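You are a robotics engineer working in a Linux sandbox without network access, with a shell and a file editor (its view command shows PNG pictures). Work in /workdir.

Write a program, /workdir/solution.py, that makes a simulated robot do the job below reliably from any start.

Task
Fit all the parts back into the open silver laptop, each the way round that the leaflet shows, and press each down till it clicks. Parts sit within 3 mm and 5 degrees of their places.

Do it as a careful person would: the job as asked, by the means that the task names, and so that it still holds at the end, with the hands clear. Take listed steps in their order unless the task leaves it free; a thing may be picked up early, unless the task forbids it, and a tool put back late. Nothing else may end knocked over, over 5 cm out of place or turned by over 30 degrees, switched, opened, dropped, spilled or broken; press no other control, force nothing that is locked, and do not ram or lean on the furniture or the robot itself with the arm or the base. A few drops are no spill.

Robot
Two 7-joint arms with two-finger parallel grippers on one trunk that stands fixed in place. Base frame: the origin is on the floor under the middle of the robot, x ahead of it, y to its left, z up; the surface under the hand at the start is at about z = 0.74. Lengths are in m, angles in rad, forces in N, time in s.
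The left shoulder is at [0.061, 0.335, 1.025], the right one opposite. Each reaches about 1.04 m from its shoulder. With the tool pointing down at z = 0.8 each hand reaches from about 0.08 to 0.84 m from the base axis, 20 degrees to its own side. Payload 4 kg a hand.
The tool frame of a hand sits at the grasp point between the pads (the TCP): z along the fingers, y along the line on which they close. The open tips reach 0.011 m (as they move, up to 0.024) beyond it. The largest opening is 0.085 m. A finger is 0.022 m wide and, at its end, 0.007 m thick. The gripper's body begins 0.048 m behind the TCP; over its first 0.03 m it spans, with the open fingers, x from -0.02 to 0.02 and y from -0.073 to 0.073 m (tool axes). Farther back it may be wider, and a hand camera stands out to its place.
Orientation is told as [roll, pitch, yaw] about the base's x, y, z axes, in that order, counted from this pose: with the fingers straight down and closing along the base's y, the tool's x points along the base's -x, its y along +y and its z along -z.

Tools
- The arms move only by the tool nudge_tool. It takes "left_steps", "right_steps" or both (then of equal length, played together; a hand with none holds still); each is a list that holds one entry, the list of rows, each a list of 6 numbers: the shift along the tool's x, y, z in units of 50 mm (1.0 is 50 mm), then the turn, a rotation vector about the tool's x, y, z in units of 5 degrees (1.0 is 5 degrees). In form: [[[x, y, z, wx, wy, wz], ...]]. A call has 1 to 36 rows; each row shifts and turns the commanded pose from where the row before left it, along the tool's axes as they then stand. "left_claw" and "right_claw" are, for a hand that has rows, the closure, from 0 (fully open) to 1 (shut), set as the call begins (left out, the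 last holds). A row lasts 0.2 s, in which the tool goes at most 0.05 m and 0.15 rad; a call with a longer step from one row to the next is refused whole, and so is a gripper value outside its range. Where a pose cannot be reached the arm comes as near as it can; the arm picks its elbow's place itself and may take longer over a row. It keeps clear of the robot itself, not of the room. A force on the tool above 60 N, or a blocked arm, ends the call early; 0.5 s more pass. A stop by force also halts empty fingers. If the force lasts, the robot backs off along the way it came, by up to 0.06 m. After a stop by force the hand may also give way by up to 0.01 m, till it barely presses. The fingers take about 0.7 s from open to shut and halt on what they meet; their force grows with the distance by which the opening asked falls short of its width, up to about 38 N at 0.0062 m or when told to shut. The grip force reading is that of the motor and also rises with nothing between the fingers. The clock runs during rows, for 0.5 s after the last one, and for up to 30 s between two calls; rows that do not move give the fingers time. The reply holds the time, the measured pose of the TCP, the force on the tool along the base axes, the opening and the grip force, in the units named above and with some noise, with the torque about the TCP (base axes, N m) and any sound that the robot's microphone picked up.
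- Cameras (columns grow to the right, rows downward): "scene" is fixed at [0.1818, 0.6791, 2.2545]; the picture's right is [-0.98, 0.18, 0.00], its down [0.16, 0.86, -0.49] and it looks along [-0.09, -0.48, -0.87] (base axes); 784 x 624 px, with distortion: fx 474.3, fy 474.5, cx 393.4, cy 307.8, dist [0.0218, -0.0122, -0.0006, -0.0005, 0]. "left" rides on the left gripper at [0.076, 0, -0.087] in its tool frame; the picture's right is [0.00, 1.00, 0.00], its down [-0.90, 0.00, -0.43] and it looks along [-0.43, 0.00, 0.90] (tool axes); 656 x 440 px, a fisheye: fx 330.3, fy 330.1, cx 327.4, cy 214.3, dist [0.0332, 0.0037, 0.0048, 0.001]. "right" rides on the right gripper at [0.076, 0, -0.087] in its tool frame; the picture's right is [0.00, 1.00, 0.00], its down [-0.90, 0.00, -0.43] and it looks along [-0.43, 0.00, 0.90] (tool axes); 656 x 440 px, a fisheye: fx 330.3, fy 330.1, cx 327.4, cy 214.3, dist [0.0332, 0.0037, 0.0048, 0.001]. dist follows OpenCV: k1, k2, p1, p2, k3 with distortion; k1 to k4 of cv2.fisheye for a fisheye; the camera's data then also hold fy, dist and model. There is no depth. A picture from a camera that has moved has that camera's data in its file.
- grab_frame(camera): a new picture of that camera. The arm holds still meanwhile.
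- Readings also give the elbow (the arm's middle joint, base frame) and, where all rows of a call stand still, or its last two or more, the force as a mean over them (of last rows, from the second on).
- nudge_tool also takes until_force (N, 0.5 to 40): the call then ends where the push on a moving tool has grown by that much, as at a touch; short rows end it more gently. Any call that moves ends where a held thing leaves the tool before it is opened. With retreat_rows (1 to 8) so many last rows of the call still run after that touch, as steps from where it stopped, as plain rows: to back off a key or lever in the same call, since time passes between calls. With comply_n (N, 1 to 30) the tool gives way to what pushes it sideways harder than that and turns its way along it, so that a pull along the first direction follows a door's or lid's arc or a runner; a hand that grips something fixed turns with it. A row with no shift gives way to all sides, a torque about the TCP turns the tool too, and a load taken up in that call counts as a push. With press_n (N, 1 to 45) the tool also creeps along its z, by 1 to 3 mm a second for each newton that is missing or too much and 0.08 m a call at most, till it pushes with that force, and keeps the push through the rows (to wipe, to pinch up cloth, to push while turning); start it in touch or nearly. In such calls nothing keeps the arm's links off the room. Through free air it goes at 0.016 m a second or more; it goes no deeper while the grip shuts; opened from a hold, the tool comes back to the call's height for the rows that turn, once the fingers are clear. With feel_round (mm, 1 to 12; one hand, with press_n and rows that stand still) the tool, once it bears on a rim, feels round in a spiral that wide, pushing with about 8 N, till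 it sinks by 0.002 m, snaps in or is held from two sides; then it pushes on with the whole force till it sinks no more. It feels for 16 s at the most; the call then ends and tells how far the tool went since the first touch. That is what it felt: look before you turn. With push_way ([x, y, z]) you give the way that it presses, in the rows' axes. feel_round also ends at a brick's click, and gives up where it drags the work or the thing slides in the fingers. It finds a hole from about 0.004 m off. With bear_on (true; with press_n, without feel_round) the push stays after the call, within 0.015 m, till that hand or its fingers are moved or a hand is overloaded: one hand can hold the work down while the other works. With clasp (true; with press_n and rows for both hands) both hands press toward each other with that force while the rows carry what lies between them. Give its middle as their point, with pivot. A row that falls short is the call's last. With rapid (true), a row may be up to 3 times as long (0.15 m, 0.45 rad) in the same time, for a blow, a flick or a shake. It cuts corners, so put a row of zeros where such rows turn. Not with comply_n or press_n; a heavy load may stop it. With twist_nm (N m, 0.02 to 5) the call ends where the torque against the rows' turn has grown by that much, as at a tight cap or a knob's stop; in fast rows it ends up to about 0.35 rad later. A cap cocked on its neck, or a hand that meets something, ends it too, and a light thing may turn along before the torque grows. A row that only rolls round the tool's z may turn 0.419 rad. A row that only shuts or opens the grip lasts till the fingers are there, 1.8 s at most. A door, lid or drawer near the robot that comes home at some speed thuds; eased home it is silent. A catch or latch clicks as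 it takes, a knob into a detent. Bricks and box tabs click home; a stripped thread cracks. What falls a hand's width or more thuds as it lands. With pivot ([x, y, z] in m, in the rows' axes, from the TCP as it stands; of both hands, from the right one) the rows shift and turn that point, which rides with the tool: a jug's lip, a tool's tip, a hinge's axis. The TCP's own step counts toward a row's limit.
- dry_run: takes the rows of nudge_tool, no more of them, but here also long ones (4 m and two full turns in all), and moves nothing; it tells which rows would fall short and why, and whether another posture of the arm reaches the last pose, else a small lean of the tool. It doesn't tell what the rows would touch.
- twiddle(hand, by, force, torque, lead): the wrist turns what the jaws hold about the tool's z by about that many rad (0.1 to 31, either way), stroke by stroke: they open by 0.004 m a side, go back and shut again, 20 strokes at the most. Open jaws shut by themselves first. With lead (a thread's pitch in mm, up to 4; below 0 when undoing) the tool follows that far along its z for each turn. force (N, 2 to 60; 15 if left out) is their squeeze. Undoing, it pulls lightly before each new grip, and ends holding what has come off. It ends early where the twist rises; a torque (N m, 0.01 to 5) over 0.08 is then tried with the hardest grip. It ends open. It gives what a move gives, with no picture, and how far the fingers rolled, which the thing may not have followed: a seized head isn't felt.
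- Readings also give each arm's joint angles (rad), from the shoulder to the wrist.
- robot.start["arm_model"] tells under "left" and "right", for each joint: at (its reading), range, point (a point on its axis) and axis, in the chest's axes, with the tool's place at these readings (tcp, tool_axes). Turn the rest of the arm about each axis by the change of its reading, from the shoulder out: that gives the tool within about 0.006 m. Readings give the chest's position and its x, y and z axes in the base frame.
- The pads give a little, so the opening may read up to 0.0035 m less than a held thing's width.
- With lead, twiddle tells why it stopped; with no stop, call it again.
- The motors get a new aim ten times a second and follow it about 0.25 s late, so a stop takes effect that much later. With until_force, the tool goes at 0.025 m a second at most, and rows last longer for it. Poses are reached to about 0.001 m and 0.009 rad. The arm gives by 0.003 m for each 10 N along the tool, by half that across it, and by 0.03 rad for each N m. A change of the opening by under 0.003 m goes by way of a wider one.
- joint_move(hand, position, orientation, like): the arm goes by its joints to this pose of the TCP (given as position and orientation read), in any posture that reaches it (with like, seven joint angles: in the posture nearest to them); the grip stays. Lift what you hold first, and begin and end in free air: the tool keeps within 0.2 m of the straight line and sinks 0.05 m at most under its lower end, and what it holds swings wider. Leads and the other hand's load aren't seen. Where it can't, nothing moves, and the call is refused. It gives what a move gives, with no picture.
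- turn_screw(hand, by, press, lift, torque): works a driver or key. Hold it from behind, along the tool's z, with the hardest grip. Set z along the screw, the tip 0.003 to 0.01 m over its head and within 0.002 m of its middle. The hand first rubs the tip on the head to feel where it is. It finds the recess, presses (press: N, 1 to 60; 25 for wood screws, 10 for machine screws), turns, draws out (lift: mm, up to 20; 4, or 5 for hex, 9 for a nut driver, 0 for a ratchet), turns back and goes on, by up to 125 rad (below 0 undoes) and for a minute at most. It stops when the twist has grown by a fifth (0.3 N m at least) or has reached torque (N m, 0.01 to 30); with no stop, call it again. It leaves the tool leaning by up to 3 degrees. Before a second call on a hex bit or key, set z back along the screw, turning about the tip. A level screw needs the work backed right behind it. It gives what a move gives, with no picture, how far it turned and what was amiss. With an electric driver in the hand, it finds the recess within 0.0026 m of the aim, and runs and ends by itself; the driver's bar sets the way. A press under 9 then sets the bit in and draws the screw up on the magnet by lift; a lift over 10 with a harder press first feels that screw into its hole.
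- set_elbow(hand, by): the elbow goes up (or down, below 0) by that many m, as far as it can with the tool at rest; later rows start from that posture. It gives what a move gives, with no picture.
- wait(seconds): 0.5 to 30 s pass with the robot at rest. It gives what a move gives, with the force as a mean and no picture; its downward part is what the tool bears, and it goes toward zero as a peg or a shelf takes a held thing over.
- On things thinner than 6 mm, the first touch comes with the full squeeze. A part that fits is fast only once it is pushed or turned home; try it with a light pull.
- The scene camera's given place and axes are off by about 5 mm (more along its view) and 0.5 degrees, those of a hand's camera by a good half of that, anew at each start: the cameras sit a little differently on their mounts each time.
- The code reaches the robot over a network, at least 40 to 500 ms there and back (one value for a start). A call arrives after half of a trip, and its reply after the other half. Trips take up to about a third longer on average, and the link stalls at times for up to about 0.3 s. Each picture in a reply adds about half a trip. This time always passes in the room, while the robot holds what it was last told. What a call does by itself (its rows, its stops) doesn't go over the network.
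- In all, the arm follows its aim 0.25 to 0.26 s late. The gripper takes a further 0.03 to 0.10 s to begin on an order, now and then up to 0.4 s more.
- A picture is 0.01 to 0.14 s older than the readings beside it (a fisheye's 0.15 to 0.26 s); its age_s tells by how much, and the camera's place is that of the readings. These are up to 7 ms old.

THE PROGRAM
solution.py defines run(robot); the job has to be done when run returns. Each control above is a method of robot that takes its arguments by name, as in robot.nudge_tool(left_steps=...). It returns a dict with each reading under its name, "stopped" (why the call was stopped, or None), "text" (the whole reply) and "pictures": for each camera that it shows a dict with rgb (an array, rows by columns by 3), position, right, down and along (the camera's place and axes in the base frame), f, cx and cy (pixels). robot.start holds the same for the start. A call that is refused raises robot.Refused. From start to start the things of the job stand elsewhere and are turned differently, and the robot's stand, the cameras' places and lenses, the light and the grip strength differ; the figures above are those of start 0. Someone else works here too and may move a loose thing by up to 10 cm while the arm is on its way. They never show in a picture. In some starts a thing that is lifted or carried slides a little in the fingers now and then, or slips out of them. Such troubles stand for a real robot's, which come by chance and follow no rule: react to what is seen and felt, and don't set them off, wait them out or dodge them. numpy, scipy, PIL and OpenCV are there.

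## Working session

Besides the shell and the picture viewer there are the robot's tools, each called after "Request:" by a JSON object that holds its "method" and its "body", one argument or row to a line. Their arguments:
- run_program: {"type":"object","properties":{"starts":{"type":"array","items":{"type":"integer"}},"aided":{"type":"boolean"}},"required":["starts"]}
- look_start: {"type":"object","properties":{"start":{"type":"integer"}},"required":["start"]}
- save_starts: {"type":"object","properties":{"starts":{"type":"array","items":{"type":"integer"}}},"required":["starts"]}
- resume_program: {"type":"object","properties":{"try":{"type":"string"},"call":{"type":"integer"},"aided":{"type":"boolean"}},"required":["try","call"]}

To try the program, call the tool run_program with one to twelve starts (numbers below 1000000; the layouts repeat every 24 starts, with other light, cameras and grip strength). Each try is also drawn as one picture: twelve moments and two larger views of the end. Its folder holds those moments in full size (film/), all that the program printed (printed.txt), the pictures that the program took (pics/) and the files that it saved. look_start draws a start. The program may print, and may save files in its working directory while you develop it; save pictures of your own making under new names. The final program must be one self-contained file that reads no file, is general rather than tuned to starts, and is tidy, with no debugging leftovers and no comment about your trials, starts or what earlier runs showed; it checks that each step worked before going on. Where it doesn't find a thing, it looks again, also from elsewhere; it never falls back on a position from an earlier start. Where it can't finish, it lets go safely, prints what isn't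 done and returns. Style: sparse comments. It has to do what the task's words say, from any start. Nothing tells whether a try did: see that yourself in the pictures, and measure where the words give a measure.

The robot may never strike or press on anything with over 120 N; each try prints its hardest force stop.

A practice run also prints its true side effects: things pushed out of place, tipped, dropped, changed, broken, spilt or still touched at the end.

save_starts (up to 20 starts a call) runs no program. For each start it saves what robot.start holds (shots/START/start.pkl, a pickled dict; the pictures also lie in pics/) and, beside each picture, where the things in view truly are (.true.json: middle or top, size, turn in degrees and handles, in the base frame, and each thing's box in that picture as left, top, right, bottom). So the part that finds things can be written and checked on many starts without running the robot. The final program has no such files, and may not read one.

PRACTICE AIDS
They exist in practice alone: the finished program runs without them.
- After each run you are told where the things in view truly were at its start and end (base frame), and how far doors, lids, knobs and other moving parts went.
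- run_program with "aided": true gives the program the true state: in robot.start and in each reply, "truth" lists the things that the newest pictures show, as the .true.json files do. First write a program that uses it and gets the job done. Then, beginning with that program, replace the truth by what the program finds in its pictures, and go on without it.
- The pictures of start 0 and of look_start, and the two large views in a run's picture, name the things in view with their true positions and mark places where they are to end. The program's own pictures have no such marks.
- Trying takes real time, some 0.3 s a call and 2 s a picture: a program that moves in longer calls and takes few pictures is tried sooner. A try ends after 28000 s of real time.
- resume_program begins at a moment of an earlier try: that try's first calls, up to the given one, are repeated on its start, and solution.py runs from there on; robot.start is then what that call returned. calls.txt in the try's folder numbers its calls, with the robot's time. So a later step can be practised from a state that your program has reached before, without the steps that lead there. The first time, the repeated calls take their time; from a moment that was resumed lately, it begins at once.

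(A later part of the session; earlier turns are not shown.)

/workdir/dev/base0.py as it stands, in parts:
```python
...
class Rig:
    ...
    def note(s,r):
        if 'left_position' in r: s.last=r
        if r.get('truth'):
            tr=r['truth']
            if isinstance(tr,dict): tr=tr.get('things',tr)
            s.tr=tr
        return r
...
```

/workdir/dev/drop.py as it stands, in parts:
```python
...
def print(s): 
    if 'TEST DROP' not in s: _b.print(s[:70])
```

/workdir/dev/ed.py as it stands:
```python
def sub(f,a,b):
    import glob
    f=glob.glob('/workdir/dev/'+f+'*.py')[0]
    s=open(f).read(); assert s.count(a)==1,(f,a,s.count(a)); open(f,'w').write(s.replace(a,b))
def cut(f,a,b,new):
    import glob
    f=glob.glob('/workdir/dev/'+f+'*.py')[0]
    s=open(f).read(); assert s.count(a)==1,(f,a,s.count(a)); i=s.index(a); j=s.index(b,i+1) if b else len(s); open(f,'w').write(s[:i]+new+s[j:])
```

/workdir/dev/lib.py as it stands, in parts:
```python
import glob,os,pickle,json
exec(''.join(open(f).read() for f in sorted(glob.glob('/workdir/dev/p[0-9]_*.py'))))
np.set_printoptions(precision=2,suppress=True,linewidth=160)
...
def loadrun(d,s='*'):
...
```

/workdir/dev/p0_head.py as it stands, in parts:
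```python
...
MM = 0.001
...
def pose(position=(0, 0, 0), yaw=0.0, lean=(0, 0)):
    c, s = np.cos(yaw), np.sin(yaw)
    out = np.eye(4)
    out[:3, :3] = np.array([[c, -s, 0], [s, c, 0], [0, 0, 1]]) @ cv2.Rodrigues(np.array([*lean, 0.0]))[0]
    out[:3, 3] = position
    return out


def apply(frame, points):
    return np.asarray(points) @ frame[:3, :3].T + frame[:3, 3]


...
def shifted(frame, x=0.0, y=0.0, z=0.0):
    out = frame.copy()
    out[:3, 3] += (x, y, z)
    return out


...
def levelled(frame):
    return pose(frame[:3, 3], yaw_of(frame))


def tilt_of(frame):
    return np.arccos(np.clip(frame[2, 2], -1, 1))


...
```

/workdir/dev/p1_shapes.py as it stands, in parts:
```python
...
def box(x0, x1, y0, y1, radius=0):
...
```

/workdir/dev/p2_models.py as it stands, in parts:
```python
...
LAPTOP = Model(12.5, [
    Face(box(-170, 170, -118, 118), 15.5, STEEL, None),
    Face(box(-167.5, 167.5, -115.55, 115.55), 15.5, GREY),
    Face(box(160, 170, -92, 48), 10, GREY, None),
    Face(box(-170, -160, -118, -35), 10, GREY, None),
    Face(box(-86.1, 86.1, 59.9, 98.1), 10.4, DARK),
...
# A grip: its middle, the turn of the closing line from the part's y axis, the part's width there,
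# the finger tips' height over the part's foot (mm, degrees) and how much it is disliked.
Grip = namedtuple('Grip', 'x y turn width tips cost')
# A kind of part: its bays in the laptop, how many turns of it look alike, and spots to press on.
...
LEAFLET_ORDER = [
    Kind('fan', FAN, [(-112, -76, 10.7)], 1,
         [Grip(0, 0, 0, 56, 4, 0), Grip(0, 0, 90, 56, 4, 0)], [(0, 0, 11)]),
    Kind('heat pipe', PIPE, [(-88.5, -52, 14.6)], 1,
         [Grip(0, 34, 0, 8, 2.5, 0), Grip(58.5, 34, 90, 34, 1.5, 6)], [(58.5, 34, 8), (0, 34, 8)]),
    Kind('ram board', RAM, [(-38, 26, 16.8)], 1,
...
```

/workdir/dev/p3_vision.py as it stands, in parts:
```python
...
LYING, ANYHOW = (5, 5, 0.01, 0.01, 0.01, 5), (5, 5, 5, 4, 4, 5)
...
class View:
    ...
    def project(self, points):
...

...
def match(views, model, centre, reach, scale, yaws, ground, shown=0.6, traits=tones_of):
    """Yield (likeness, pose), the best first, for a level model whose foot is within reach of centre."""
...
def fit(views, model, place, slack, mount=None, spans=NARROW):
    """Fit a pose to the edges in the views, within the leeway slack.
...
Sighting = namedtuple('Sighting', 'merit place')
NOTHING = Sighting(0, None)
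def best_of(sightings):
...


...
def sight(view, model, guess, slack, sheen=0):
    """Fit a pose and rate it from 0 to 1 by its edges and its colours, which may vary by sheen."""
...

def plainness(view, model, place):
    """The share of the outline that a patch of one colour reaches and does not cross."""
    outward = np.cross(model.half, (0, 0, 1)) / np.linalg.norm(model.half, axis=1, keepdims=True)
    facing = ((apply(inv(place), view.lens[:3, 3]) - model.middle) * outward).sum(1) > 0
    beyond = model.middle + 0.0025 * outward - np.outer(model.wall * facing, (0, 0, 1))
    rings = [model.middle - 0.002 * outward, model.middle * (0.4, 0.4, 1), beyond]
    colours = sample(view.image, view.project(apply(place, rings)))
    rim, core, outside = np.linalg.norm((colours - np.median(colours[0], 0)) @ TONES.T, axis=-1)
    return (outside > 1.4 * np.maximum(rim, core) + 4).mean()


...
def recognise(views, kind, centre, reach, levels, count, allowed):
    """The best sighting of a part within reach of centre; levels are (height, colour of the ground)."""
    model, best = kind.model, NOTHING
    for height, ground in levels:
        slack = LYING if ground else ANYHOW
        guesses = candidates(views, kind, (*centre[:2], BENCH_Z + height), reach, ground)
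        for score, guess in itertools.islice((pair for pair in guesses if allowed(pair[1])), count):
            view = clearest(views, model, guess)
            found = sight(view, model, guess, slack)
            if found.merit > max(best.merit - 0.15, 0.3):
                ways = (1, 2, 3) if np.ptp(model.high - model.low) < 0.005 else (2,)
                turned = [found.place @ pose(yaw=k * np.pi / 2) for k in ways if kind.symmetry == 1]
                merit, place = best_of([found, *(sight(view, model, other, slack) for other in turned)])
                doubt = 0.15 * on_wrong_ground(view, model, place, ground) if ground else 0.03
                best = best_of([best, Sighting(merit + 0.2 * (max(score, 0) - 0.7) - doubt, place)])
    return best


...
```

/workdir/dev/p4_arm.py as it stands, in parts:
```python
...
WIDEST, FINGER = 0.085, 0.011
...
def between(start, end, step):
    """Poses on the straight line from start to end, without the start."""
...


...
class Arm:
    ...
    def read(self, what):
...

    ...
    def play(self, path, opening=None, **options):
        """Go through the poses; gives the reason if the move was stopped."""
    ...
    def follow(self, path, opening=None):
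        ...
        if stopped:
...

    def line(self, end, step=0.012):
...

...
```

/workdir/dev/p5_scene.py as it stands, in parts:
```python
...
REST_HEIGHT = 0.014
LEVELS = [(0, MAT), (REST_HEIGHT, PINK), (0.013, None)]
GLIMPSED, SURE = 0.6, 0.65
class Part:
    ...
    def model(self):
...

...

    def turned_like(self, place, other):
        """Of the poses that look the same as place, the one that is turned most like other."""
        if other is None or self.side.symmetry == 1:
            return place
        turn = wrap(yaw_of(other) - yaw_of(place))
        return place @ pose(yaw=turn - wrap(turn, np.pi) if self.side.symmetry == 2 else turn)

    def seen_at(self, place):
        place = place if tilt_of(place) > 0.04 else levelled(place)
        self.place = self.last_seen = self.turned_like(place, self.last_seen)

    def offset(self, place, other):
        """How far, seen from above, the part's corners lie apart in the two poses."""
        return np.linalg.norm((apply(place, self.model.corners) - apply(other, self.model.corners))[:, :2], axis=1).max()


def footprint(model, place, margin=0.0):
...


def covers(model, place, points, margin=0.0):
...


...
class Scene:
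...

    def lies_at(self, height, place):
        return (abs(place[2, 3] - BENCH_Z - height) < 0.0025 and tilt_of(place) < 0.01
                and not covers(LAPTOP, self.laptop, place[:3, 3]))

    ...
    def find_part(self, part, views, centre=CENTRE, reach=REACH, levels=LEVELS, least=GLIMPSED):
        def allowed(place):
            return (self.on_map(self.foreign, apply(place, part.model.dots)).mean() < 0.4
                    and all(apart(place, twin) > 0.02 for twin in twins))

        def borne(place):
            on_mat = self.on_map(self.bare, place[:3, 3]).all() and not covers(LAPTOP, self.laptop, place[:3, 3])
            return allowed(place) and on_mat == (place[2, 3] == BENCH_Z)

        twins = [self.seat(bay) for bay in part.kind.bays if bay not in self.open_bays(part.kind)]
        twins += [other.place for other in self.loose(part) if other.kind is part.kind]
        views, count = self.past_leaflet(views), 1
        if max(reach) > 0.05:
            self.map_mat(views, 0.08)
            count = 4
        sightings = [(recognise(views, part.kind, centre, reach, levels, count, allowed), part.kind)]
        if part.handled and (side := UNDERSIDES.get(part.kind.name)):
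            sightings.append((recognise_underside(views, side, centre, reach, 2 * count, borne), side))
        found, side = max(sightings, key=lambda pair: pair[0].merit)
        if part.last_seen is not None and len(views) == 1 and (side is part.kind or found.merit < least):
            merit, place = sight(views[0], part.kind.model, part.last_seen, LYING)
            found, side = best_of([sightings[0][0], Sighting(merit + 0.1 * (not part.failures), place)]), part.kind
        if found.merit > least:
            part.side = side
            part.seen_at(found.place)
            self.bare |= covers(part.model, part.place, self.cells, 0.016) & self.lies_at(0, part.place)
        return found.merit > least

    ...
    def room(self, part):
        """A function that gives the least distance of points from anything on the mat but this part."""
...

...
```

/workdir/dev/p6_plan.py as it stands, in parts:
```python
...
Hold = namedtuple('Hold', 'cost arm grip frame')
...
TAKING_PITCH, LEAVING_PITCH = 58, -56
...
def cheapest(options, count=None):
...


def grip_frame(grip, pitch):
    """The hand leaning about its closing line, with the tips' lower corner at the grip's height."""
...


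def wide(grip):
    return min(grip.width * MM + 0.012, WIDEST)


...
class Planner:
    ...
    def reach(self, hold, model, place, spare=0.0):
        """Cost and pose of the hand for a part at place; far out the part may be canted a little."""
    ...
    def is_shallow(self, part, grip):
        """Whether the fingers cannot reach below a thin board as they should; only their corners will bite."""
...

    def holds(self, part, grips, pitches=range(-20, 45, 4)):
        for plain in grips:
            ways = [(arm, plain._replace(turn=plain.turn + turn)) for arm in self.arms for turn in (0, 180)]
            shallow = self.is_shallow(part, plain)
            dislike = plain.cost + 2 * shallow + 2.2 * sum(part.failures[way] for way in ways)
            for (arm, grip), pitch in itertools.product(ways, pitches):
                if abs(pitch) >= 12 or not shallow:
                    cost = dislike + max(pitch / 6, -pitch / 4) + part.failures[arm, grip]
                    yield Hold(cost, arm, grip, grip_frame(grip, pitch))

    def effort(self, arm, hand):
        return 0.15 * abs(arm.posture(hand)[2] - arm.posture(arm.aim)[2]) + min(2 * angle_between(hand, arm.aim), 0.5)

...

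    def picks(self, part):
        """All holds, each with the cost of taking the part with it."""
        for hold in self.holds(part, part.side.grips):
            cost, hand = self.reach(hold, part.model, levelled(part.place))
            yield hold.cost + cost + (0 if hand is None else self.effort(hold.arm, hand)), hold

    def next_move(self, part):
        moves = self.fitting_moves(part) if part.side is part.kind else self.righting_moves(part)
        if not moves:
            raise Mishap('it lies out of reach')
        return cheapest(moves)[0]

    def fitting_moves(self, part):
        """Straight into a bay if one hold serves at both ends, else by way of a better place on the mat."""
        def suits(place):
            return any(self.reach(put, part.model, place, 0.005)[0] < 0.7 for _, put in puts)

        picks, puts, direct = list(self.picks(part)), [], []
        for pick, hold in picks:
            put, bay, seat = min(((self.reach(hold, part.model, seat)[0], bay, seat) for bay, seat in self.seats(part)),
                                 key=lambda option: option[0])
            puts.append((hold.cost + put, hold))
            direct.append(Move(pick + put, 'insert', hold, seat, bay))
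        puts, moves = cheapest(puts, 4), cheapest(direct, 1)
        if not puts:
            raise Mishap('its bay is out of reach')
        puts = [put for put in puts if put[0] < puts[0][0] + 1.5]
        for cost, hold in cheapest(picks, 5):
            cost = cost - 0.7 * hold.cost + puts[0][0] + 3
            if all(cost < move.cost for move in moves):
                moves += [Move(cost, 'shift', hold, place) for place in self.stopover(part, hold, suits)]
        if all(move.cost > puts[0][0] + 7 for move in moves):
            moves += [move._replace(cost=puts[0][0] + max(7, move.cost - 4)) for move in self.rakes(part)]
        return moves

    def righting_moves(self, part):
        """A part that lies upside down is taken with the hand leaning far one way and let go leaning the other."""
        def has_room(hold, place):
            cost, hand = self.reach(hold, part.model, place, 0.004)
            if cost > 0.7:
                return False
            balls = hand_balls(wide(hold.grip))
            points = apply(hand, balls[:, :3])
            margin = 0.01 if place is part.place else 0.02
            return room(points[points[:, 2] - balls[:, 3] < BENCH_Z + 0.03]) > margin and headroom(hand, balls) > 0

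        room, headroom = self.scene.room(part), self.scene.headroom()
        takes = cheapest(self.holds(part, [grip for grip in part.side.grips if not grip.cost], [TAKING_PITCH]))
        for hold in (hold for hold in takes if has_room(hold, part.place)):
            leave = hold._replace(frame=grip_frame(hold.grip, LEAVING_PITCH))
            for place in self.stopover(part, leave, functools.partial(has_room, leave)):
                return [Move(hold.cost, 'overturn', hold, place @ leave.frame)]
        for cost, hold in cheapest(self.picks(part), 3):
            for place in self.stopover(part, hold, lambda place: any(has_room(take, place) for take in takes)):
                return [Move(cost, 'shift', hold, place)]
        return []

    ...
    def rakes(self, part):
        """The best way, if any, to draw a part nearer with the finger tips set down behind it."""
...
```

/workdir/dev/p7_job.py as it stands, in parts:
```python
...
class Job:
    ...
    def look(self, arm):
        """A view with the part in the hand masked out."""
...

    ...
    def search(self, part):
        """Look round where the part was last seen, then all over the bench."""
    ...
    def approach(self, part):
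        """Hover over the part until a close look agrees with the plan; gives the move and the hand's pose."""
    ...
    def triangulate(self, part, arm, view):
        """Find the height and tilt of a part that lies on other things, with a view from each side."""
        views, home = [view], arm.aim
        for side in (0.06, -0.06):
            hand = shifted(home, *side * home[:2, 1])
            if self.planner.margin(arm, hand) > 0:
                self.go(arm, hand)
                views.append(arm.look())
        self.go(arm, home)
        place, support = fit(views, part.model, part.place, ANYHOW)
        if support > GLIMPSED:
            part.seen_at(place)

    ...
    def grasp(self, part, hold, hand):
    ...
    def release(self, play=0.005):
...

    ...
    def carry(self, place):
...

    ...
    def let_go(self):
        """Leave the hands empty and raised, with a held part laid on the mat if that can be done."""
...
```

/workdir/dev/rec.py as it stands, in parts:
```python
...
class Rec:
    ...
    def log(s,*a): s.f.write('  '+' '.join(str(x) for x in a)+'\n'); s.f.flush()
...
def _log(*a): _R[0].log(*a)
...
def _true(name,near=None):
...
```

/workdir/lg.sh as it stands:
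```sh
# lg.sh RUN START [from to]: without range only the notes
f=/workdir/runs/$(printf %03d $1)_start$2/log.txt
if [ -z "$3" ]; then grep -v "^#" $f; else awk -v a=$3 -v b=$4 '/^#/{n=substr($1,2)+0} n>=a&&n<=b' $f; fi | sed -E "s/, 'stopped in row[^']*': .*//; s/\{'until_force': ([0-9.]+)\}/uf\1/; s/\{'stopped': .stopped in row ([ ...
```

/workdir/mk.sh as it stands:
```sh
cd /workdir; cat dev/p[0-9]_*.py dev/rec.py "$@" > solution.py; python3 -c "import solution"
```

```bash
cd /workdir && cat > dev/t18.py <<'EOF'
# tilted parts: close looks and triangulation against the truth
exec(open('/workdir/dev/lib.py').read())
import re,sys,time
from multiprocessing import Pool
cv2.setNumThreads(1)
K={k.name:k for k in LEAFLET_ORDER}
def err(m,P,t):
    c=apply(P,(0,0,m.top/2)); return '%.1f/%.0f'%(np.hypot(c[0]*1e3-float(t[0]),c[1]*1e3-float(t[1])),np.degrees(tilt_of(P)))
def job(d):
    run,s=int(os.path.basename(d)[:3]),int(d.split('start')[1]); out=[]; V=None; G=[]; cnt=Counter(); cur=None
    for l in open(d+'/log.txt'):
        if m:=re.match(r'#(\d+) grab',l): n=int(m[1]); G.append(n)
        if m:=re.search(r'recognise (.*?) r=(0.02|0.28) (\S+)',l):
            cur=None
            for t in re.findall(r'T\((\S+) (\S+) (\S+) (\S+) t(\d+)',l):
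                if 6<int(t[4])<60 and cnt[t]<10:
                    cnt[t]+=1
                    V=V or loadrun(run,s); c=np.array([float(x) for x in t[:3]])*MM; k=K[m[1]]
                    px=V[n].project(c)
                    if not(20<px[0]<636 and 20<px[1]<380): continue
                    t0=time.time(); f=recognise([V[n]],k,c,(float(m[2]),)*2,LEVELS,1 if m[2]=='0.02' else 4,lambda p:True)
                    out.append([f'{run}:{s}:{n}',m[1],m[2],'t'+t[4],'old',m[3],'new %.2f'%f.merit,f.merit and err(k.model,f.place,t),'%.1fs'%(time.time()-t0)]); cur=(k,f,t,n)
        if l.startswith('  triangulate') and cur and cur[1].merit:
            k,f,t,n0=cur; ns=[g for g in G if g>=n0 and g in V]; t0=time.time()
            sup,P=locate([V[g] for g in ns],k.model,f.place) if 'locate' in globals() else fit([V[g] for g in ns],k.model,f.place,ANYHOW)[::-1]
            out[-1]+=['| tri',len(ns),'%.2f'%sup,err(k.model,P,t),'%.1fs'%(time.time()-t0)]
    return out
with Pool(2) as p: R=sum(p.map(job,[d for r in (14,18,21,24) for d in sorted(glob.glob('/workdir/runs/%03d_*'%int(r)))],1),[])
for r in R: print(*r)
EOF
python3 dev/t18.py > /tmp/t18a.txt; cd dev; python3 - <<'EOF'
from ed import *
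sub('p3','''def plainness(''','''def tipped(model, place):
    """A pose tipped four ways about the middle of the model's top."""
    top = levelled(place @ pose((0, 0, model.height)))
    leans = np.diag(np.minimum(0.4, 0.02 / (model.high - model.low)[::-1]))
    return [top @ pose(lean=lean) @ pose((0, 0, -model.height)) for lean in (*leans, *-leans)]


def locate(views, model, place):
    """The best fit in all the views, for a pose whose height and tilt the first one left in doubt."""
    way, best = (views[0].lens - place)[:3, 3], NOTHING
    for guess in (place, *tipped(model, place)):
        for rise in (0, 0.006, -0.006) if best.merit < 0.8 else ():
            fitted, support = fit(views, model, shifted(guess, *way * rise / way[2]), ANYHOW)
            best = best_of([best, Sighting(support, fitted)])
    return best


def plainness(''')
sub('p3','''                merit, place = best_of([found, *(sight(view, model, other, slack) for other in turned)])
''','''                merit, place = best_of([found, *(sight(view, model, other, slack) for other in turned)])
                if not ground and merit < 0.8:
                    leaning = best_of(sight(view, model, other, slack) for other in tipped(model, place))
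                    merit, place = best_of([Sighting(merit, place), leaning._replace(merit=leaning.merit - 0.05)])
''')
EOF
cd ..; python3 dev/t18.py > /tmp/t18b.txt; paste -d' ' <(sed -E 's/ old [0-9.]+//; s/ (module|board|cell|pipe)//' /tmp/t18a.txt) <(sed 's/.*new/ ==>/' /tmp/t18b.txt)
```

```text
14:15:99 wifi 0.02 t8 new 0.86 0.5/6 0.8s | tri 3 0.95 0.6/6 0.1s  ==> 0.86 0.5/6 0.4s | tri 3 0.95 0.6/6 0.2s
14:17:96 clock 0.28 t25 new 0.88 1.4/1 1.4s  ==> 0.88 1.4/1 0.7s
14:17:99 clock 0.02 t25 new 0.83 1.3/3 0.1s | tri 3 0.83 0.8/11 0.0s  ==> 0.83 1.3/3 0.1s | tri 3 0.84 0.8/9 0.1s
18:2401:47 fan 0.28 t22 new 0.70 2.6/13 1.2s  ==> 0.91 0.7/21 1.6s
18:2401:49 fan 0.02 t22 new 0.93 0.6/21 0.4s | tri 3 0.99 0.8/22 0.1s  ==> 0.93 0.6/21 0.4s | tri 3 0.99 0.8/22 0.2s
18:2401:97 ram 0.28 t11 new 0.63 4.2/2 1.2s  ==> 0.63 4.2/2 1.8s
18:2401:100 ram 0.02 t11 new 0.76 1.5/7 0.2s | tri 2 0.94 0.6/11 0.0s  ==> 0.76 1.5/7 0.2s | tri 2 0.94 0.6/11 0.1s
18:2401:114 ram 0.02 t11 new 0.89 0.4/8 0.2s | tri 2 0.97 0.4/11 0.0s  ==> 0.89 0.4/8 0.2s | tri 2 0.97 0.4/11 0.1s
18:2401:140 ram 0.28 t7 new 0.76 4.2/0 1.0s  ==> 0.76 4.2/0 1.5s
18:2401:143 ram 0.02 t7 new 0.91 0.4/8 0.2s | tri 3 0.94 0.7/8 0.1s  ==> 0.91 0.4/8 0.2s | tri 3 0.94 0.7/8 0.2s
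18:2401:229 wifi 0.28 t22 new 0.60 6.1/13 2.4s  ==> 0.60 6.1/13 3.9s
18:2401:232 wifi 0.02 t22 new 0.74 1.5/6 0.4s  ==> 0.74 1.5/6 0.5s
18:2401:235 wifi 0.02 t22 new 0.64 7.5/12 0.4s | tri 3 0.62 6.8/15 0.1s  ==> 0.64 7.5/12 0.5s | tri 3 0.62 6.8/15 0.9s
18:2401:251 wifi 0.28 t20 new 0.70 2.6/12 2.6s  ==> 0.78 1.9/18 3.6s
18:2401:254 wifi 0.02 t20 new 0.62 10.2/7 0.4s  ==> 0.62 10.2/7 0.5s
18:2401:256 wifi 0.28 t20 new 0.87 1.3/4 2.6s  ==> 0.87 1.3/4 2.5s
18:2401:258 wifi 0.02 t20 new 0.77 2.1/8 0.4s | tri 3 0.92 1.0/17 0.0s  ==> 0.78 1.6/25 0.5s | tri 3 0.89 1.0/22 0.2s
18:2401:390 speaker 0.28 t14 new 0.71 0.9/2 1.2s  ==> 0.84 0.6/22 1.6s
18:2401:393 speaker 0.02 t14 new 0.83 1.0/10 0.1s | tri 3 0.94 0.4/14 0.1s  ==> 0.83 1.0/10 0.1s | tri 3 0.94 0.5/14 0.2s
18:2407:107 ram 0.28 t14 new 0.84 1.6/4 0.9s  ==> 0.84 1.6/4 1.1s
18:2407:109 ram 0.02 t14 new 0.95 0.3/10 0.2s | tri 3 0.92 0.2/13 0.1s  ==> 0.95 0.3/10 0.2s | tri 3 0.92 0.2/13 0.2s
18:2407:215 port 0.28 t17 new 0.56 1.1/12 1.1s  ==> 0.70 0.2/17 1.3s
18:2407:218 port 0.28 t17 new 0.53 1.4/9 1.1s  ==> 0.73 1.0/17 1.8s
18:2407:230 port 0.02 t17 new 0.79 1.2/16 0.2s | tri 3 0.90 1.0/17 0.1s  ==> 0.79 1.2/16 0.2s | tri 3 0.92 1.0/17 0.2s
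18:2407:243 port 0.02 t17 new 0.84 0.1/15 0.2s | tri 2 0.98 0.1/17 0.0s  ==> 0.84 0.1/15 0.2s | tri 2 0.98 0.1/17 0.1s
18:2409:49 heat 0.28 t7 new 0.99 0.5/6 0.8s  ==> 0.99 0.5/6 0.7s
18:2409:51 heat 0.02 t7 new 0.98 0.6/7 0.2s | tri 3 0.90 0.7/7 0.1s  ==> 0.98 0.6/7 0.2s | tri 3 0.91 0.7/7 0.2s
18:2418:129 wifi 0.28 t25 new 0.62 2.7/1 2.8s  ==> 0.76 0.8/25 3.1s
18:2418:131 wifi 0.02 t25 new 0.59 8.8/0 0.4s  ==> 0.73 4.3/26 0.6s
18:2418:133 wifi 0.28 t25 new 0.64 2.8/2 3.0s  ==> 0.76 1.3/24 3.8s
18:2418:136 wifi 0.02 t25 new 0.67 1.5/8 0.4s | tri 3 0.92 0.6/22 0.0s  ==> 0.83 1.0/24 1.1s | tri 3 0.96 0.5/25 0.2s
18:2418:241 port 0.28 t13 new 0.65 1.6/0 1.0s  ==> 0.65 1.6/0 1.7s
18:2418:244 port 0.02 t13 new 0.77 0.8/0 0.2s | tri 3 0.97 0.4/12 0.1s  ==> 0.77 0.8/0 0.2s | tri 3 0.97 0.4/12 0.2s
18:2421:37 fan 0.28 t25 new 0.39 8.6/2 1.9s  ==> 0.39 8.6/2 2.0s
18:2421:40 fan 0.28 t25 new 0.47 1.8/0 1.8s  ==> 0.47 1.8/0 1.7s
18:2421:52 fan 0.02 t25 new 0.81 1.1/21 0.4s | tri 3 1.00 0.4/24 0.1s  ==> 0.81 1.1/21 0.4s | tri 3 1.00 0.4/24 0.2s
18:2421:61 fan 0.02 t25 new 0.44 4.9/5 0.6s | tri 3 0.62 2.3/14 0.1s  ==> 0.83 0.7/25 0.5s | tri 3 1.00 0.6/25 0.2s
18:2421:88 heat 0.28 t9 new 0.84 9.5/0 0.8s  ==> 0.84 9.5/0 0.8s
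18:2421:90 heat 0.02 t9 new 0.86 0.7/9 0.2s  ==> 0.86 0.7/9 0.2s
18:2421:92 heat 0.02 t9 new 0.99 0.3/10 0.2s  ==> 0.99 0.3/10 0.2s
18:2421:94 heat 0.02 t9 new 0.99 0.3/10 0.2s | tri 3 0.94 0.3/10 0.0s  ==> 0.99 0.3/10 0.2s | tri 3 0.94 0.3/10 0.1s
18:2421:123 ram 0.28 t14 new 0.78 2.5/4 0.9s  ==> 0.87 0.6/18 1.0s
18:2421:125 ram 0.02 t14 new 0.84 1.0/8 0.2s | tri 3 0.93 0.0/14 0.1s  ==> 0.84 1.0/8 0.2s | tri 3 0.94 0.0/14 0.2s
18:2421:142 ram 0.02 t13 new 0.84 1.6/6 0.2s | tri 2 0.91 1.0/12 0.0s  ==> 0.84 1.6/6 0.2s | tri 2 0.91 1.0/12 0.1s
21:23:137 ram 0.28 t7 new 0.47 65.6/0 1.1s  ==> 0.47 65.6/0 1.2s
21:23:140 ram 0.02 t7 new 0.73 3.6/5 0.2s | tri 3 0.53 4.0/6 0.1s  ==> 0.73 3.6/5 0.3s | tri 3 0.93 0.4/9 0.6s
21:23:153 ram 0.02 t7 new 0.84 0.3/6 0.2s | tri 3 0.91 0.2/7 0.1s  ==> 0.84 0.3/6 0.2s | tri 3 0.92 0.2/7 0.1s
21:23:165 ram 0.28 t10 new 0.68 0.8/4 0.9s  ==> 0.82 1.0/12 0.9s
21:23:167 ram 0.02 t10 new 0.90 0.6/6 0.2s | tri 3 0.94 0.4/10 0.1s  ==> 0.90 0.6/6 0.2s | tri 3 0.94 0.4/10 0.2s
24:2401:36 fan 0.28 t15 new 0.93 0.4/13 1.2s  ==> 0.93 0.4/13 1.0s
24:2401:38 fan 0.02 t15 new 0.69 0.9/11 0.5s | tri 3 0.99 0.2/14 0.1s  ==> 0.91 0.3/14 0.5s | tri 3 0.99 0.2/14 0.2s
24:2401:54 fan 0.28 t17 new 0.95 1.4/15 1.2s  ==> 0.95 1.4/15 1.0s
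24:2401:56 fan 0.02 t17 new 0.71 1.1/16 0.4s | tri 3 1.00 0.7/17 0.1s  ==> 0.89 0.7/17 0.5s | tri 3 1.00 0.7/17 0.2s
24:2404:39 fan 0.28 t20 new 0.91 0.5/19 1.3s  ==> 0.91 0.5/19 1.1s
24:2404:42 fan 0.02 t20 new 0.87 0.0/18 0.4s | tri 3 0.99 0.1/20 0.1s  ==> 0.87 0.0/18 0.4s | tri 3 0.99 0.1/20 0.2s
24:2404:96 heat 0.28 t8 new 0.78 14.1/2 0.7s  ==> 0.78 14.1/2 0.7s
24:2404:99 heat 0.02 t8 new 0.99 0.7/9 0.2s | tri 3 0.88 0.7/9 0.0s  ==> 0.99 0.7/9 0.2s | tri 3 0.90 0.7/9 0.1s
24:2404:116 heat 0.28 t8 new 1.00 1.0/6 0.7s  ==> 1.00 1.0/6 0.7s
24:2404:118 heat 0.02 t8 new 0.61 3.6/0 0.2s | tri 3 0.85 3.1/4 0.0s  ==> 0.80 3.4/6 0.3s | tri 3 0.84 0.6/7 0.1s
24:2404:134 heat 0.28 t8 new 0.94 0.5/6 0.6s  ==> 0.94 0.5/6 0.6s
24:2404:136 heat 0.02 t8 new 0.99 0.3/8 0.2s | tri 3 0.91 0.5/8 0.0s  ==> 0.99 0.3/8 0.2s | tri 3 0.92 0.5/8 0.1s
24:2407:145 port 0.28 t19 new 0.67 0.9/17 1.0s  ==> 0.67 0.9/17 1.2s
24:2407:148 port 0.28 t19 new 0.75 0.8/18 1.0s  ==> 0.75 0.8/18 1.2s
24:2407:160 port 0.02 t19 new 0.74 0.6/15 0.2s  ==> 0.74 0.6/15 0.3s
24:2407:162 port 0.02 t19 new 0.76 0.5/18 0.2s  ==> 0.76 0.5/18 0.3s
24:2407:164 port 0.28 t19 new 0.79 0.7/15 1.1s  ==> 0.79 0.7/15 1.0s
24:2407:166 port 0.02 t19 new 0.69 1.7/13 0.2s | tri 3 0.92 0.3/19 0.1s  ==> 0.71 0.3/19 0.3s | tri 3 0.93 0.3/19 0.2s
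24:2407:279 speaker 0.28 t19 new 0.84 2.0/5 1.0s  ==> 0.84 2.0/5 0.9s
24:2407:282 speaker 0.02 t19 new 0.84 1.4/17 0.1s | tri 2 0.95 0.8/19 0.0s  ==> 0.84 1.4/17 0.1s | tri 2 0.95 0.7/19 0.1s
24:2409:50 heat 0.28 t7 new 0.99 0.1/6 0.8s  ==> 0.99 0.1/6 0.6s
24:2409:52 heat 0.02 t7 new 0.86 1.5/0 0.2s | tri 3 0.65 0.5/5 0.1s  ==> 0.91 0.7/8 0.3s | tri 3 0.91 0.5/7 0.1s
24:2409:112 wifi 0.28 t12 new 0.72 0.7/1 2.9s  ==> 0.72 0.7/1 2.5s
24:2409:114 wifi 0.02 t12 new 0.82 2.1/7 0.4s | tri 3 0.92 0.3/11 0.1s  ==> 0.82 2.1/7 0.3s | tri 3 0.93 0.4/12 0.1s
24:2409:127 wifi 0.02 t10 new 0.83 0.9/8 0.4s | tri 2 0.82 0.3/9 0.0s  ==> 0.83 0.9/8 0.3s | tri 2 0.82 0.3/9 0.1s
24:2409:172 port 0.28 t9 new 0.85 0.6/7 1.1s  ==> 0.85 0.6/7 1.0s
24:2409:174 port 0.02 t9 new 0.81 0.8/8 0.2s | tri 3 0.95 0.4/9 0.1s  ==> 0.81 0.8/8 0.2s | tri 3 0.96 0.4/9 0.2s
24:2409:219 speaker 0.28 t10 new 0.90 210.9/0 1.0s  ==> 0.90 210.9/0 1.1s
24:2409:222 speaker 0.02 t10 new 0.90 1.1/9 0.1s | tri 3 0.97 0.6/10 0.1s  ==> 0.90 1.1/9 0.2s | tri 3 0.98 0.6/10 0.2s
24:2418:179 port 0.28 t8 new 0.90 0.3/6 1.1s  ==> 0.90 0.3/6 1.0s
24:2418:181 port 0.02 t8 new 0.80 0.7/7 0.2s | tri 3 0.98 0.8/8 0.1s  ==> 0.80 0.7/7 0.2s | tri 3 0.98 0.8/8 0.1s
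24:2418:271 speaker 0.28 t29 new 0.45 4.5/11 1.1s  ==> 0.74 2.4/28 1.1s
24:2418:274 speaker 0.28 t29 new 0.63 5.2/15 1.1s  ==> 0.78 2.6/27 1.1s
24:2418:277 speaker 0.02 t29 new 0.67 4.9/18 0.1s | tri 3 0.52 2.9/26 0.1s  ==> 0.81 0.7/28 0.2s | tri 3 0.97 0.5/29 0.2s
24:2418:287 speaker 0.02 t29 new 0.41 3.0/10 0.1s  ==> 0.74 0.7/29 0.2s
24:2418:289 speaker 0.28 t29 new 0.43 3.5/11 1.1s  ==> 0.75 1.4/28 1.1s
24:2418:292 speaker 0.28 t29 new 0.69 2.4/5 1.1s  ==> 0.86 0.3/27 1.1s
24:2418:294 speaker 0.02 t29 new 0.87 3.0/11 0.1s  ==> 0.87 3.0/11 0.1s
24:2418:296 speaker 0.02 t29 new 0.83 2.5/11 0.1s | tri 3 0.92 1.0/20 0.1s  ==> 0.83 2.5/11 0.1s | tri 3 0.92 1.0/20 0.1s
24:2418:303 speaker 0.02 t29 new 0.89 2.4/13 0.1s | tri 3 0.93 0.8/22 0.1s  ==> 0.89 2.4/13 0.1s | tri 3 0.93 0.8/22 0.1s
24:2418:320 speaker 0.02 t29 new 0.81 2.1/10 0.1s | tri 3 0.93 0.7/21 0.1s  ==> 0.81 2.1/10 0.1s | tri 3 0.93 0.7/21 0.1s
```

```bash
cd /workdir/dev; python3 - <<'EOF'
from ed import *
sub('p3','''                if not ground and merit < 0.8:
                    leaning = best_of(sight(view, model, other, slack) for other in tipped(model, place))
                    merit, place = best_of([Sighting(merit, place), leaning._replace(merit=leaning.merit - 0.05)])
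''','')
sub('p3','''            if found.merit > max(best.merit - 0.15, 0.3):
''','''            if not ground and max(best.merit - 0.25, 0.25) < found.merit < 0.8:
                merit, place = best_of(sight(view, model, other, slack) for other in tipped(model, found.place))
                found = best_of([found, Sighting(merit - 0.05, place)])
            if found.merit > max(best.merit - 0.15, 0.3):
''')
sub('p7','''        place, support = fit(views, part.model, part.place, ANYHOW)
        if support > GLIMPSED:
            part.seen_at(place)''','''        support, place = locate(views, part.model, part.place)
        if support > GLIMPSED:
            part.seen_at(place)''')
EOF
cd ..; python3 dev/t18.py > /tmp/t18c.txt; paste -d' ' <(sed -E 's/ old [0-9.]+//; s/ (module|board|cell|pipe)//; s/ [0-9.]+s//g' /tmp/t18b.txt) <(sed -E 's/.*new/ ==>/; s/ [0-9.]+s//g' /tmp/t18c.txt) | awk '{for(i=1;i<=NF;i++) if($i=="==>") b=$(i+1); if ((b-$6)^2>0.0004) print}'; cat rs.sh; cat dev/res.py | head -30
```

```text
18:2401:229 wifi 0.28 t22 new 0.60 6.1/13  ==> 0.62 3.6/20
18:2401:235 wifi 0.02 t22 new 0.64 7.5/12 | tri 3 0.62 6.8/15  ==> 0.72 2.3/19 | tri 3 0.85 0.5/21
18:2401:254 wifi 0.02 t20 new 0.62 10.2/7  ==> 0.60 8.9/8
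# rs.sh RUN CALL : build a solution that goes on from a saved state
cd /workdir; python3 - $1 $2 <<'P'
import sys,glob,pickle,json,numpy as np
d=glob.glob('runs/%03d_*'%int(sys.argv[1]))[0]
am=json.loads(json.dumps(pickle.load(open('shots/0/start.pkl','rb'))['arm_model'],default=lambda a:np.asarray(a).tolist()))
open('dev/res_.py','w').write(open('dev/res.py').read()%(open(f'{d}/state{sys.argv[2]}.pkl','rb').read(),am))
P
shift; shift; sh mk.sh dev/res_.py "$@"
_ST=%r
def _prep(self):
    st=_pk.load(open(_ST,'rb')) if isinstance(_ST,str) else _pk.loads(_ST); sc=self.scene
    sc.laptop,sc.leaflet,sc.bare=st['laptop'],st['leaflet'],st['bare']; sc.cells=top_view([],sc.CENTRE,sc.REACH,sc.CELL_SIZE)[0]
    for p,q in zip(sc.parts,st['parts']): p.place,p.last_seen,p.bay=q
    for a,(m,b,aim) in zip(self.arms,st['arms']): a.mount[:]=m; a.balance=b; a.aim=aim
Job.prepare=_prep
_init=Job.__init__
def _ji(self,robot):
    v=Arm.view; Arm.view=lambda s,p:None; robot.start['pictures']=dict(left=0,right=0); robot.start.setdefault('arm_model',_AM); _init(self,robot); Arm.view=v
Job.__init__=_ji
_AM=%r
_inst=Job.install
Job.install=lambda self,part:None if part.bay else _inst(self,part)
```

```bash
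cd /workdir && sh lg.sh 24 2401 151 153 | cut -c1-150; python3 - <<'EOF'
import pickle,json,numpy as np
am=json.loads(json.dumps(pickle.load(open('shots/0/start.pkl','rb'))['arm_model'],default=lambda a:np.asarray(a).tolist()))
open('dev/x2.py','w').write('''
def _run(robot):
    robot.start.setdefault('arm_model',%r)
    arm=Arm(robot,'left',dict(robot.start))
    P=pose((.5897,-.109,.74),np.radians(-132.6))
    for force in (2,4,7):
        hand=P@grip_frame(Grip(0,0,-90,0,4,0),0)
        arm.follow(arm.line(shifted(hand,z=.03))+[shifted(hand,z=.03)]*2,0.001)
        near=shifted(hand,z=.006)
        arm.play(arm.line(near,.005)+between(near,shifted(hand,z=-.006),.001),until_force=force)
        arm.play([arm.aim]*2)
        arm.play(arm.line(shifted(arm.aim,y=-.02),.003))
        arm.play([arm.aim]*2)
        arm.follow(arm.line(shifted(arm.aim,z=.06)),.04)
        arm.look(); print(force,_true('wifi module'))
        t=[t for t in robot.truth if t['name']=='wifi module'][0]; P=pose((*t['centre'][:2],.74),np.radians(t['yaw']))
'''%am)
EOF
sh mk.sh dev/x2.py
```

```text
#151 r n=22 d=[81.2,534.7,-86.8]  p=[294.2,-625.3,981.1] o=[0.0,0.0,-3.103] F=[-0.25,-0.12,0.11] w=0.085 g=0.0 
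#152 l n=28 d=[615.1,606.3,161.0] {'claw': 0.609} p=[589.8,-110.5,812.4] o=[0.002,-0.009,2.4] F=[-0.48,-0.76,-0.09] w=0.033 g=0.0 
#153 grab left 
#153 creep (0 0.2 -0.1 0)
  see wifi module r=0.02 0.86 (589.7 -108.9 740 -132.5) T(590 -109 740 -133 t0)
  recognise_underside 0.00 False
```

Request:
{"method": "resume_program", "body": {
  "try": "024_start2401",
  "call": 152,
  "aided": true
}}

```text
start 2401: the program ran to its end; ended at 370 s after 21 calls; force stops 0; side effects: none; picture: runs/025_start2401/film.png
truly, at the start (base frame, m): silver laptop middle [0.521, 0.025, 0.75], turned -179.0 degrees; blower fan middle [0.443, 0.204, 0.745], turned 31.0 degrees; copper heat pipe middle [0.613, 0.259, 0.744], turned -90.0 degrees; laptop ram board middle [0.501, -0.242, 0.756], turned -113.0 degrees; wifi module middle [0.587, -0.259, 0.756], turned -113.0 degrees; yellow clock cell middle [0.568, -0.303, 0.757], turned -113.0 degrees; slim disk middle [0.724, -0.387, 0.744], turned 4.0 degrees; blue port board middle [0.471, -0.316, 0.758], turned -113.0 degrees; charging board middle [0.548, -0.349, 0.76], turned -113.0 degrees; flat battery middle [0.778, 0.268, 0.745], turned -91.0 degrees; laptop speaker middle [0.557, 0.395, 0.745], turned -84.0 degrees; laptop speaker middle [0.325, 0.227, 0.745], turned 4.0 degrees; pink parts rest middle [0.523, -0.286, 0.747], turned -113.0 degrees
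truly, at the end (base frame, m): silver laptop middle [0.573, 0.03, 0.75], turned -179.0 degrees; blower fan middle [0.684, 0.107, 0.756], turned -179.0 degrees; copper heat pipe middle [0.661, 0.083, 0.759], turned -179.0 degrees; laptop ram board middle [0.612, 0.004, 0.759], turned -179.0 degrees; wifi module middle [0.59, -0.111, 0.742], turned -133.0 degrees; slim disk middle [0.724, -0.387, 0.744], turned 4.0 degrees; blue port board middle [0.471, -0.316, 0.758], turned -113.0 degrees; charging board middle [0.548, -0.349, 0.76], turned -113.0 degrees; flat battery middle [0.778, 0.268, 0.745], turned -91.0 degrees; laptop speaker middle [0.557, 0.395, 0.745], turned -84.0 degrees; laptop speaker middle [0.325, 0.227, 0.745], turned 4.0 degrees; pink parts rest middle [0.523, -0.286, 0.747], turned -113.0 degrees; leaflet middle [0.872, -0.069, 0.873], turned -88.0 degrees; black video plug middle [0.625, -0.615, 0.745], turned -90.0 degrees
2 T(589 -110 740 -133 t0)
4 T(590 -111 740 -133 t0)
7 T(590 -111 740 -133 t0)
```

```bash
cd /workdir/dev; python3 - <<'EOF'
from ed import *
sub('p2','''# the finger tips' height over the part's foot (mm, degrees) and how much it is disliked.
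Grip = namedtuple('Grip', 'x y turn width tips cost')''','''# the finger tips' height over the part's foot (mm, degrees), how much it is disliked, and whether
# the fingers have room for it in the bay.
Grip = namedtuple('Grip', 'x y turn width tips cost fits', defaults=[True])''')
sub('p5','''    def turned_like(self''','''    def mistrust(self, hold):
        alike = [hold.grip._replace(turn=hold.grip.turn + turn) for turn in (-180, 0, 180)]
        return (2.2 * sum(count for (_, grip), count in self.failures.items() if grip in alike)
                + self.failures[hold.arm, hold.grip])

    def turned_like(self''')
cut('p5','    def seen_at(self, place):','    def offset(','')
sub('p5','''    def lies_at(self''','''    def note(self, part, place):
        place = place if tilt_of(place) > 0.04 else levelled(place)
        part.place = part.last_seen = part.turned_like(place, self.laptop if part.side.symmetry > 2 else part.last_seen)

    def lies_at(self''')
sub('p5','part.seen_at(found.place)','self.note(part, found.place)')
sub('p7','part.seen_at(place)','self.scene.note(part, place)')
cut('p6','    def holds(self, part, grips','    def effort(','''    def meets_laptop(self, part, grip):
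        """Whether a finger would come down on the laptop, for a part that lies beside it."""
        tips = box(-1, 1, -1, 1) * (FINGER + MM, wide(grip) / 2 + 0.009) @ np.eye(2, 3)
        return (self.scene.lies_at(0, part.place)
                and covers(LAPTOP, self.scene.laptop, apply(part.place @ grip_frame(grip, 0), tips)).any())

    def holds(self, part, grips, pitches=range(-20, 45, 4)):
        for plain in grips:
            shallow = self.is_shallow(part, plain)
            for arm, turn, pitch in itertools.product(self.arms, (0, 180), pitches):
                if abs(pitch) >= 12 or not shallow:
                    grip = plain._replace(turn=plain.turn + turn)
                    yield Hold(grip.cost + 2 * shallow + max(pitch / 6, -pitch / 4), arm, grip, grip_frame(grip, pitch))

''')
cut('p6','    def picks(self, part):','    def next_move(','''    def picks(self, part):
        """All holds, each with the cost of taking the part with it; a hemmed-in part may be taken off centre."""
        scene, grips = self.scene, part.side.grips
        if scene.room(part)(footprint(part.model, part.place)) < 0.018 and not scene.lies_at(REST_HEIGHT, part.place):
            slides = (-7, 7) if part.side.symmetry > 2 else (-7, 7, -12, 12)
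            grips = grips + [off_centre(grip, slide) for grip in grips for slide in slides]
        for grip in grips:
            dislike = 12 * self.meets_laptop(part, grip)
            for hold in self.holds(part, [grip]):
                cost, hand = self.reach(hold, part.model, levelled(part.place))
                effort = 0 if hand is None else self.effort(hold.arm, hand)
                yield hold.cost + part.mistrust(hold) + dislike + cost + effort, hold

''')
sub('p6','''def wide(grip):''','''def off_centre(grip, slide):
    x, y, _ = apply(pose((grip.x, grip.y, 0), np.radians(grip.turn)), (slide, 0, 0))
    return grip._replace(x=x, y=y, cost=grip.cost + abs(slide) / 4, fits=False)


def wide(grip):''')
sub('p6','''        for pick, hold in picks:
            put, bay''','''        for pick, hold in (pair for pair in picks if pair[1].grip.fits):
            put, bay''')
sub('p6','''        takes = cheapest(self.holds(part, [grip for grip in part.side.grips if not grip.cost], [TAKING_PITCH]))''','''        takes = sorted(self.holds(part, [grip for grip in part.side.grips if not grip.cost], [TAKING_PITCH]),
                       key=part.mistrust)''')
EOF
grep -n "seen_at" *.py; cat plansim.py; cat plan2.py
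```

```text
exec(open('/workdir/dev/lib.py').read())
import time,sys
class FR:
    def __init__(s,n): s.start=pickle.load(open(f'/workdir/shots/{n}/start.pkl','rb'))
def sim(s,rng=None,verbose=True,movelap=False):
    r=FR(s); arms=[Arm(r,n,r.start) for n in('left','right')]; sc=Scene(); V=startviews(s); th=truth(s)
    sc.laptop=tpose([t for t in th if t['name']=='silver laptop'][0]); assert sc.find_leaflet(V); sc.leaflet=fit(V,SHEET,sc.leaflet,LYING)[0]
    for k,n in zip(LEAFLET_ORDER,NAMES):
        for p,t in zip([p for p in sc.parts if p.kind is k],[t for t in th if t['name']==n]): p.place=tpose(t)
    sc.map_mat(V,.19); [sc.bare.__ior__(covers(p.model,p.place,sc.cells,.016)) for p in sc.parts if p.place[2,3]<.745]; ok=top_view(V,sc.CENTRE,sc.MAPPED,sc.CELL_SIZE)[2]; c=sc.cells; l=apply(inv(sc.leaflet),c)
    sc.bare|=(cv2.erode(ok,np.ones((3,3)))==0)&(c[...,0]>.25)&(c[...,0]<1)&(abs(c[...,1])<.42)&~((l[...,0]>0)&(abs(l[...,1])<.21))
    pl=Planner(sc,arms); out=[]; tmax=0
    def go(a,end,load=(),w=.06):
        path=pl.route(a,end,np.vstack([hand_balls(w),*(np.r_[q,0] for q in load)])); d=len(path)-len(a.swing(a.aim,end))
        for p,q in zip([a.aim,*path],path): assert np.linalg.norm((p-q)[:3,3])<.05 and angle_between(p,q)<.15
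        a.aim=end; return '+%d'%d if d else ''
    park=lambda a:a.under_wrist(0.38,0.9*a.side,0.98,3.1*a.side)
    for a in arms: a.aim=park(a)
    for p in sc.parts:
        if rng is not None and p.place[2,3]<.745:
            room=sc.room(p)
            for _ in range(50):
                an=rng.uniform(0,6.28); q=shifted(p.place,*(rng.uniform(.05,.1)*np.array([np.cos(an),np.sin(an)])))@pose(yaw=rng.uniform(-.5,.5))
                if room(footprint(p.model,q))>.015: p.place=q; break
        L=[]
        try:
          for it in range(6):
            t0=time.time(); m=pl.next_move(p); tmax=max(tmax,time.time()-t0); a=m.hold.arm
            for o in arms:
                if o is not a: go(o,park(o))
            c1,h=pl.reach(m.hold,p.model,p.place); x=go(a,hovering(h,p.place),w=wide(m.hold.grip)); roll=lambda h:round(abs(np.degrees(np.arcsin(h[2,1]))))
            d=f'{m.action[0]}{a.name[0].upper()}{np.degrees(lean_of(m.hold.frame)[1]):.0f}'+(f'g{m.hold.grip.cost}' if m.hold.grip.cost else '')+(f'r{roll(h)}' if roll(h) else '')+x
            if m.action=='rake':
                way=apply(m.place,(FINGER,0,-.024))-apply(h,(FINGER,0,-.024)); n=np.linalg.norm(way); p.place=shifted(p.place,*(way*(n-.01)/n)[:2]); a.aim=shifted(m.place,z=.05); L.append(d+'(%.2f)'%n); continue
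            c2,h2=pl.reach(m.hold,p.model,m.place); d+=(f'R{roll(h2)}' if roll(h2) else '')+go(a,hovering(h2,m.place),apply(inv(m.hold.frame),p.model.corners),m.hold.grip.width*MM).replace('+','*'); L.append(d)
            p.place=m.place
            if m.action=='insert':
                p.bay=m.bay; b,h=pl.press_pose(p,p.kind.spots[0]); L+=["OTHER"]*(b is not a); go(b,hovering(h,m.place)); break
          else: L.append('LOOP!!')
        except Mishap as e: L.append('FAIL!! '+str(e)+str(show(p.place).round()[[0,1,5]]))
        if L not in(['iL0'],['iR0']) and (verbose or '!!' in L[-1]): out.append(p.kind.name[:4]+' '+' '.join(L))
    if out: print(s,'%.1fs'%tmax,', '.join(out),flush=True)
if __name__=='__main__':
    if len(sys.argv)<2:
        for s in range(24): sim(s)
    else:
        for k in range(int(sys.argv[1])):
            for s in range(24): sim(s,np.random.default_rng(s+100*k),False)
exec(open('/workdir/dev/plansim.py').read().split("    for p in sc.parts:\n        if rng")[0]+'''
    for k,p in enumerate(sc.parts):
        if k not in (2,3,8): p.bay=p.kind.bays[0]; continue
        L=[]
        try:
          for it in range(3):
            t0=time.time(); p.side=UNDERSIDES[p.kind.name]; ms=pl.righting_moves(p); tmax=max(tmax,time.time()-t0)
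            if not ms: raise Mishap('none')
            m=ms[0]; a=m.hold.arm
            for o in arms:
                if o is not a: go(o,park(o))
            h=pl.reach(m.hold,p.model,p.place)[1]; L.append(m.action[0]+a.name[0].upper()+go(a,hovering(h,p.place)))
            if m.action=='overturn': a.aim=shifted(h,z=.085); L.append(go(a,shifted(m.place,z=.075))); L.append(str(np.round(a.posture(h),1))); break
            go(a,hovering(m.place@m.hold.frame,m.place)); p.place=m.place
        except Mishap as e: L.append('FAIL!! '+str(e))
        out.append(' '.join(L)); p.bay=p.kind.bays[0]
    print(s,'%.1fs'%tmax,', '.join(out),flush=True)
for s in range(24): sim(s)
''')
```

```bash
cd /workdir/dev; python3 - <<'EOF'
from ed import *
sub('p6','''        if all(move.cost > puts[0][0] + 7 for move in moves):
            moves += [move._replace(cost=puts[0][0] + max(7, move.cost - 4)) for move in self.rakes(part)]''','''        least = puts[0][0] + min(part.mistrust(hold) for _, hold in picks)
        if all(move.cost > least + 7 for move in moves):
            moves += [move._replace(cost=least + max(7, move.cost - 4)) for move in self.rakes(part)]''')
EOF
sed "s#/workdir/dev/p\[0-9\]#/workdir/dev/bak2/p[0-9]#" lib.py > /tmp/lib_old.py; sed "s#/workdir/dev/lib.py#/tmp/lib_old.py#" plansim.py > /tmp/plansim_old.py
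(python3 /tmp/plansim_old.py > /tmp/po.txt &  python3 plansim.py > /tmp/pn.txt; wait); diff <(sed -E 's/ [0-9.]+s//' /tmp/po.txt) <(sed -E 's/ [0-9.]+s//' /tmp/pn.txt); awk '{print $2}' /tmp/pn.txt | sort -n | tail -3; grep -c '!!' /tmp/pn.txt
cat > wall.py <<'EOF'
# test: lay each small part against the laptop's wall before it is fitted
import random as _rnd
_install=Job.install
def _inst(self,part):
    self.part=part; sc=self.scene; pl=self.planner
    _rnd.seed(float(self.arms[0].balance[0])+sc.parts.index(part))
    if part.kind.name not in('battery','heat pipe') and part is not sc.parts[9]:
        try:
            move,hand=self.approach(part); assert move.action=='insert'
            self.grasp(part,move.hold,hand); m=part.model
            lap=sc.laptop; sc.laptop=shifted(lap,5); room=sc.room(part); sc.laptop=lap
            for _ in range(3000):
                an=_rnd.uniform(0,6.28); yaw=_rnd.uniform(0,6.28)
                for r in np.arange(.12,.3,.001):
                    place=pose(lap[:3,3]+(r*np.cos(an),r*np.sin(an),0),yaw)
                    if not covers(LAPTOP,lap,apply(place,m.middle),.0025).any(): break
                if room(footprint(m,place))>.03 and pl.reach(self.hold,m,place,.01)[0]<.7: break
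            arm=self.hold.arm; hand=self.carry(place); near=shifted(hand,z=.022)
            arm.play(arm.line(near,.005)+between(near,hand,.002),until_force=3); arm.follow(arm.line(shifted(arm.aim,z=.002))); self.release(.006); self.rise(arm)
        except (Mishap,AssertionError) as e:
            _log('setup',e); self.let_go()
        part.failures.clear(); part.place=None; _log('SETUP DONE',part.kind.name)
    _install(self,part)
Job.install=_inst
EOF
cd ..; sh mk.sh dev/wall.py
```

```text
0.5s
0.6s
0.8s
0
```

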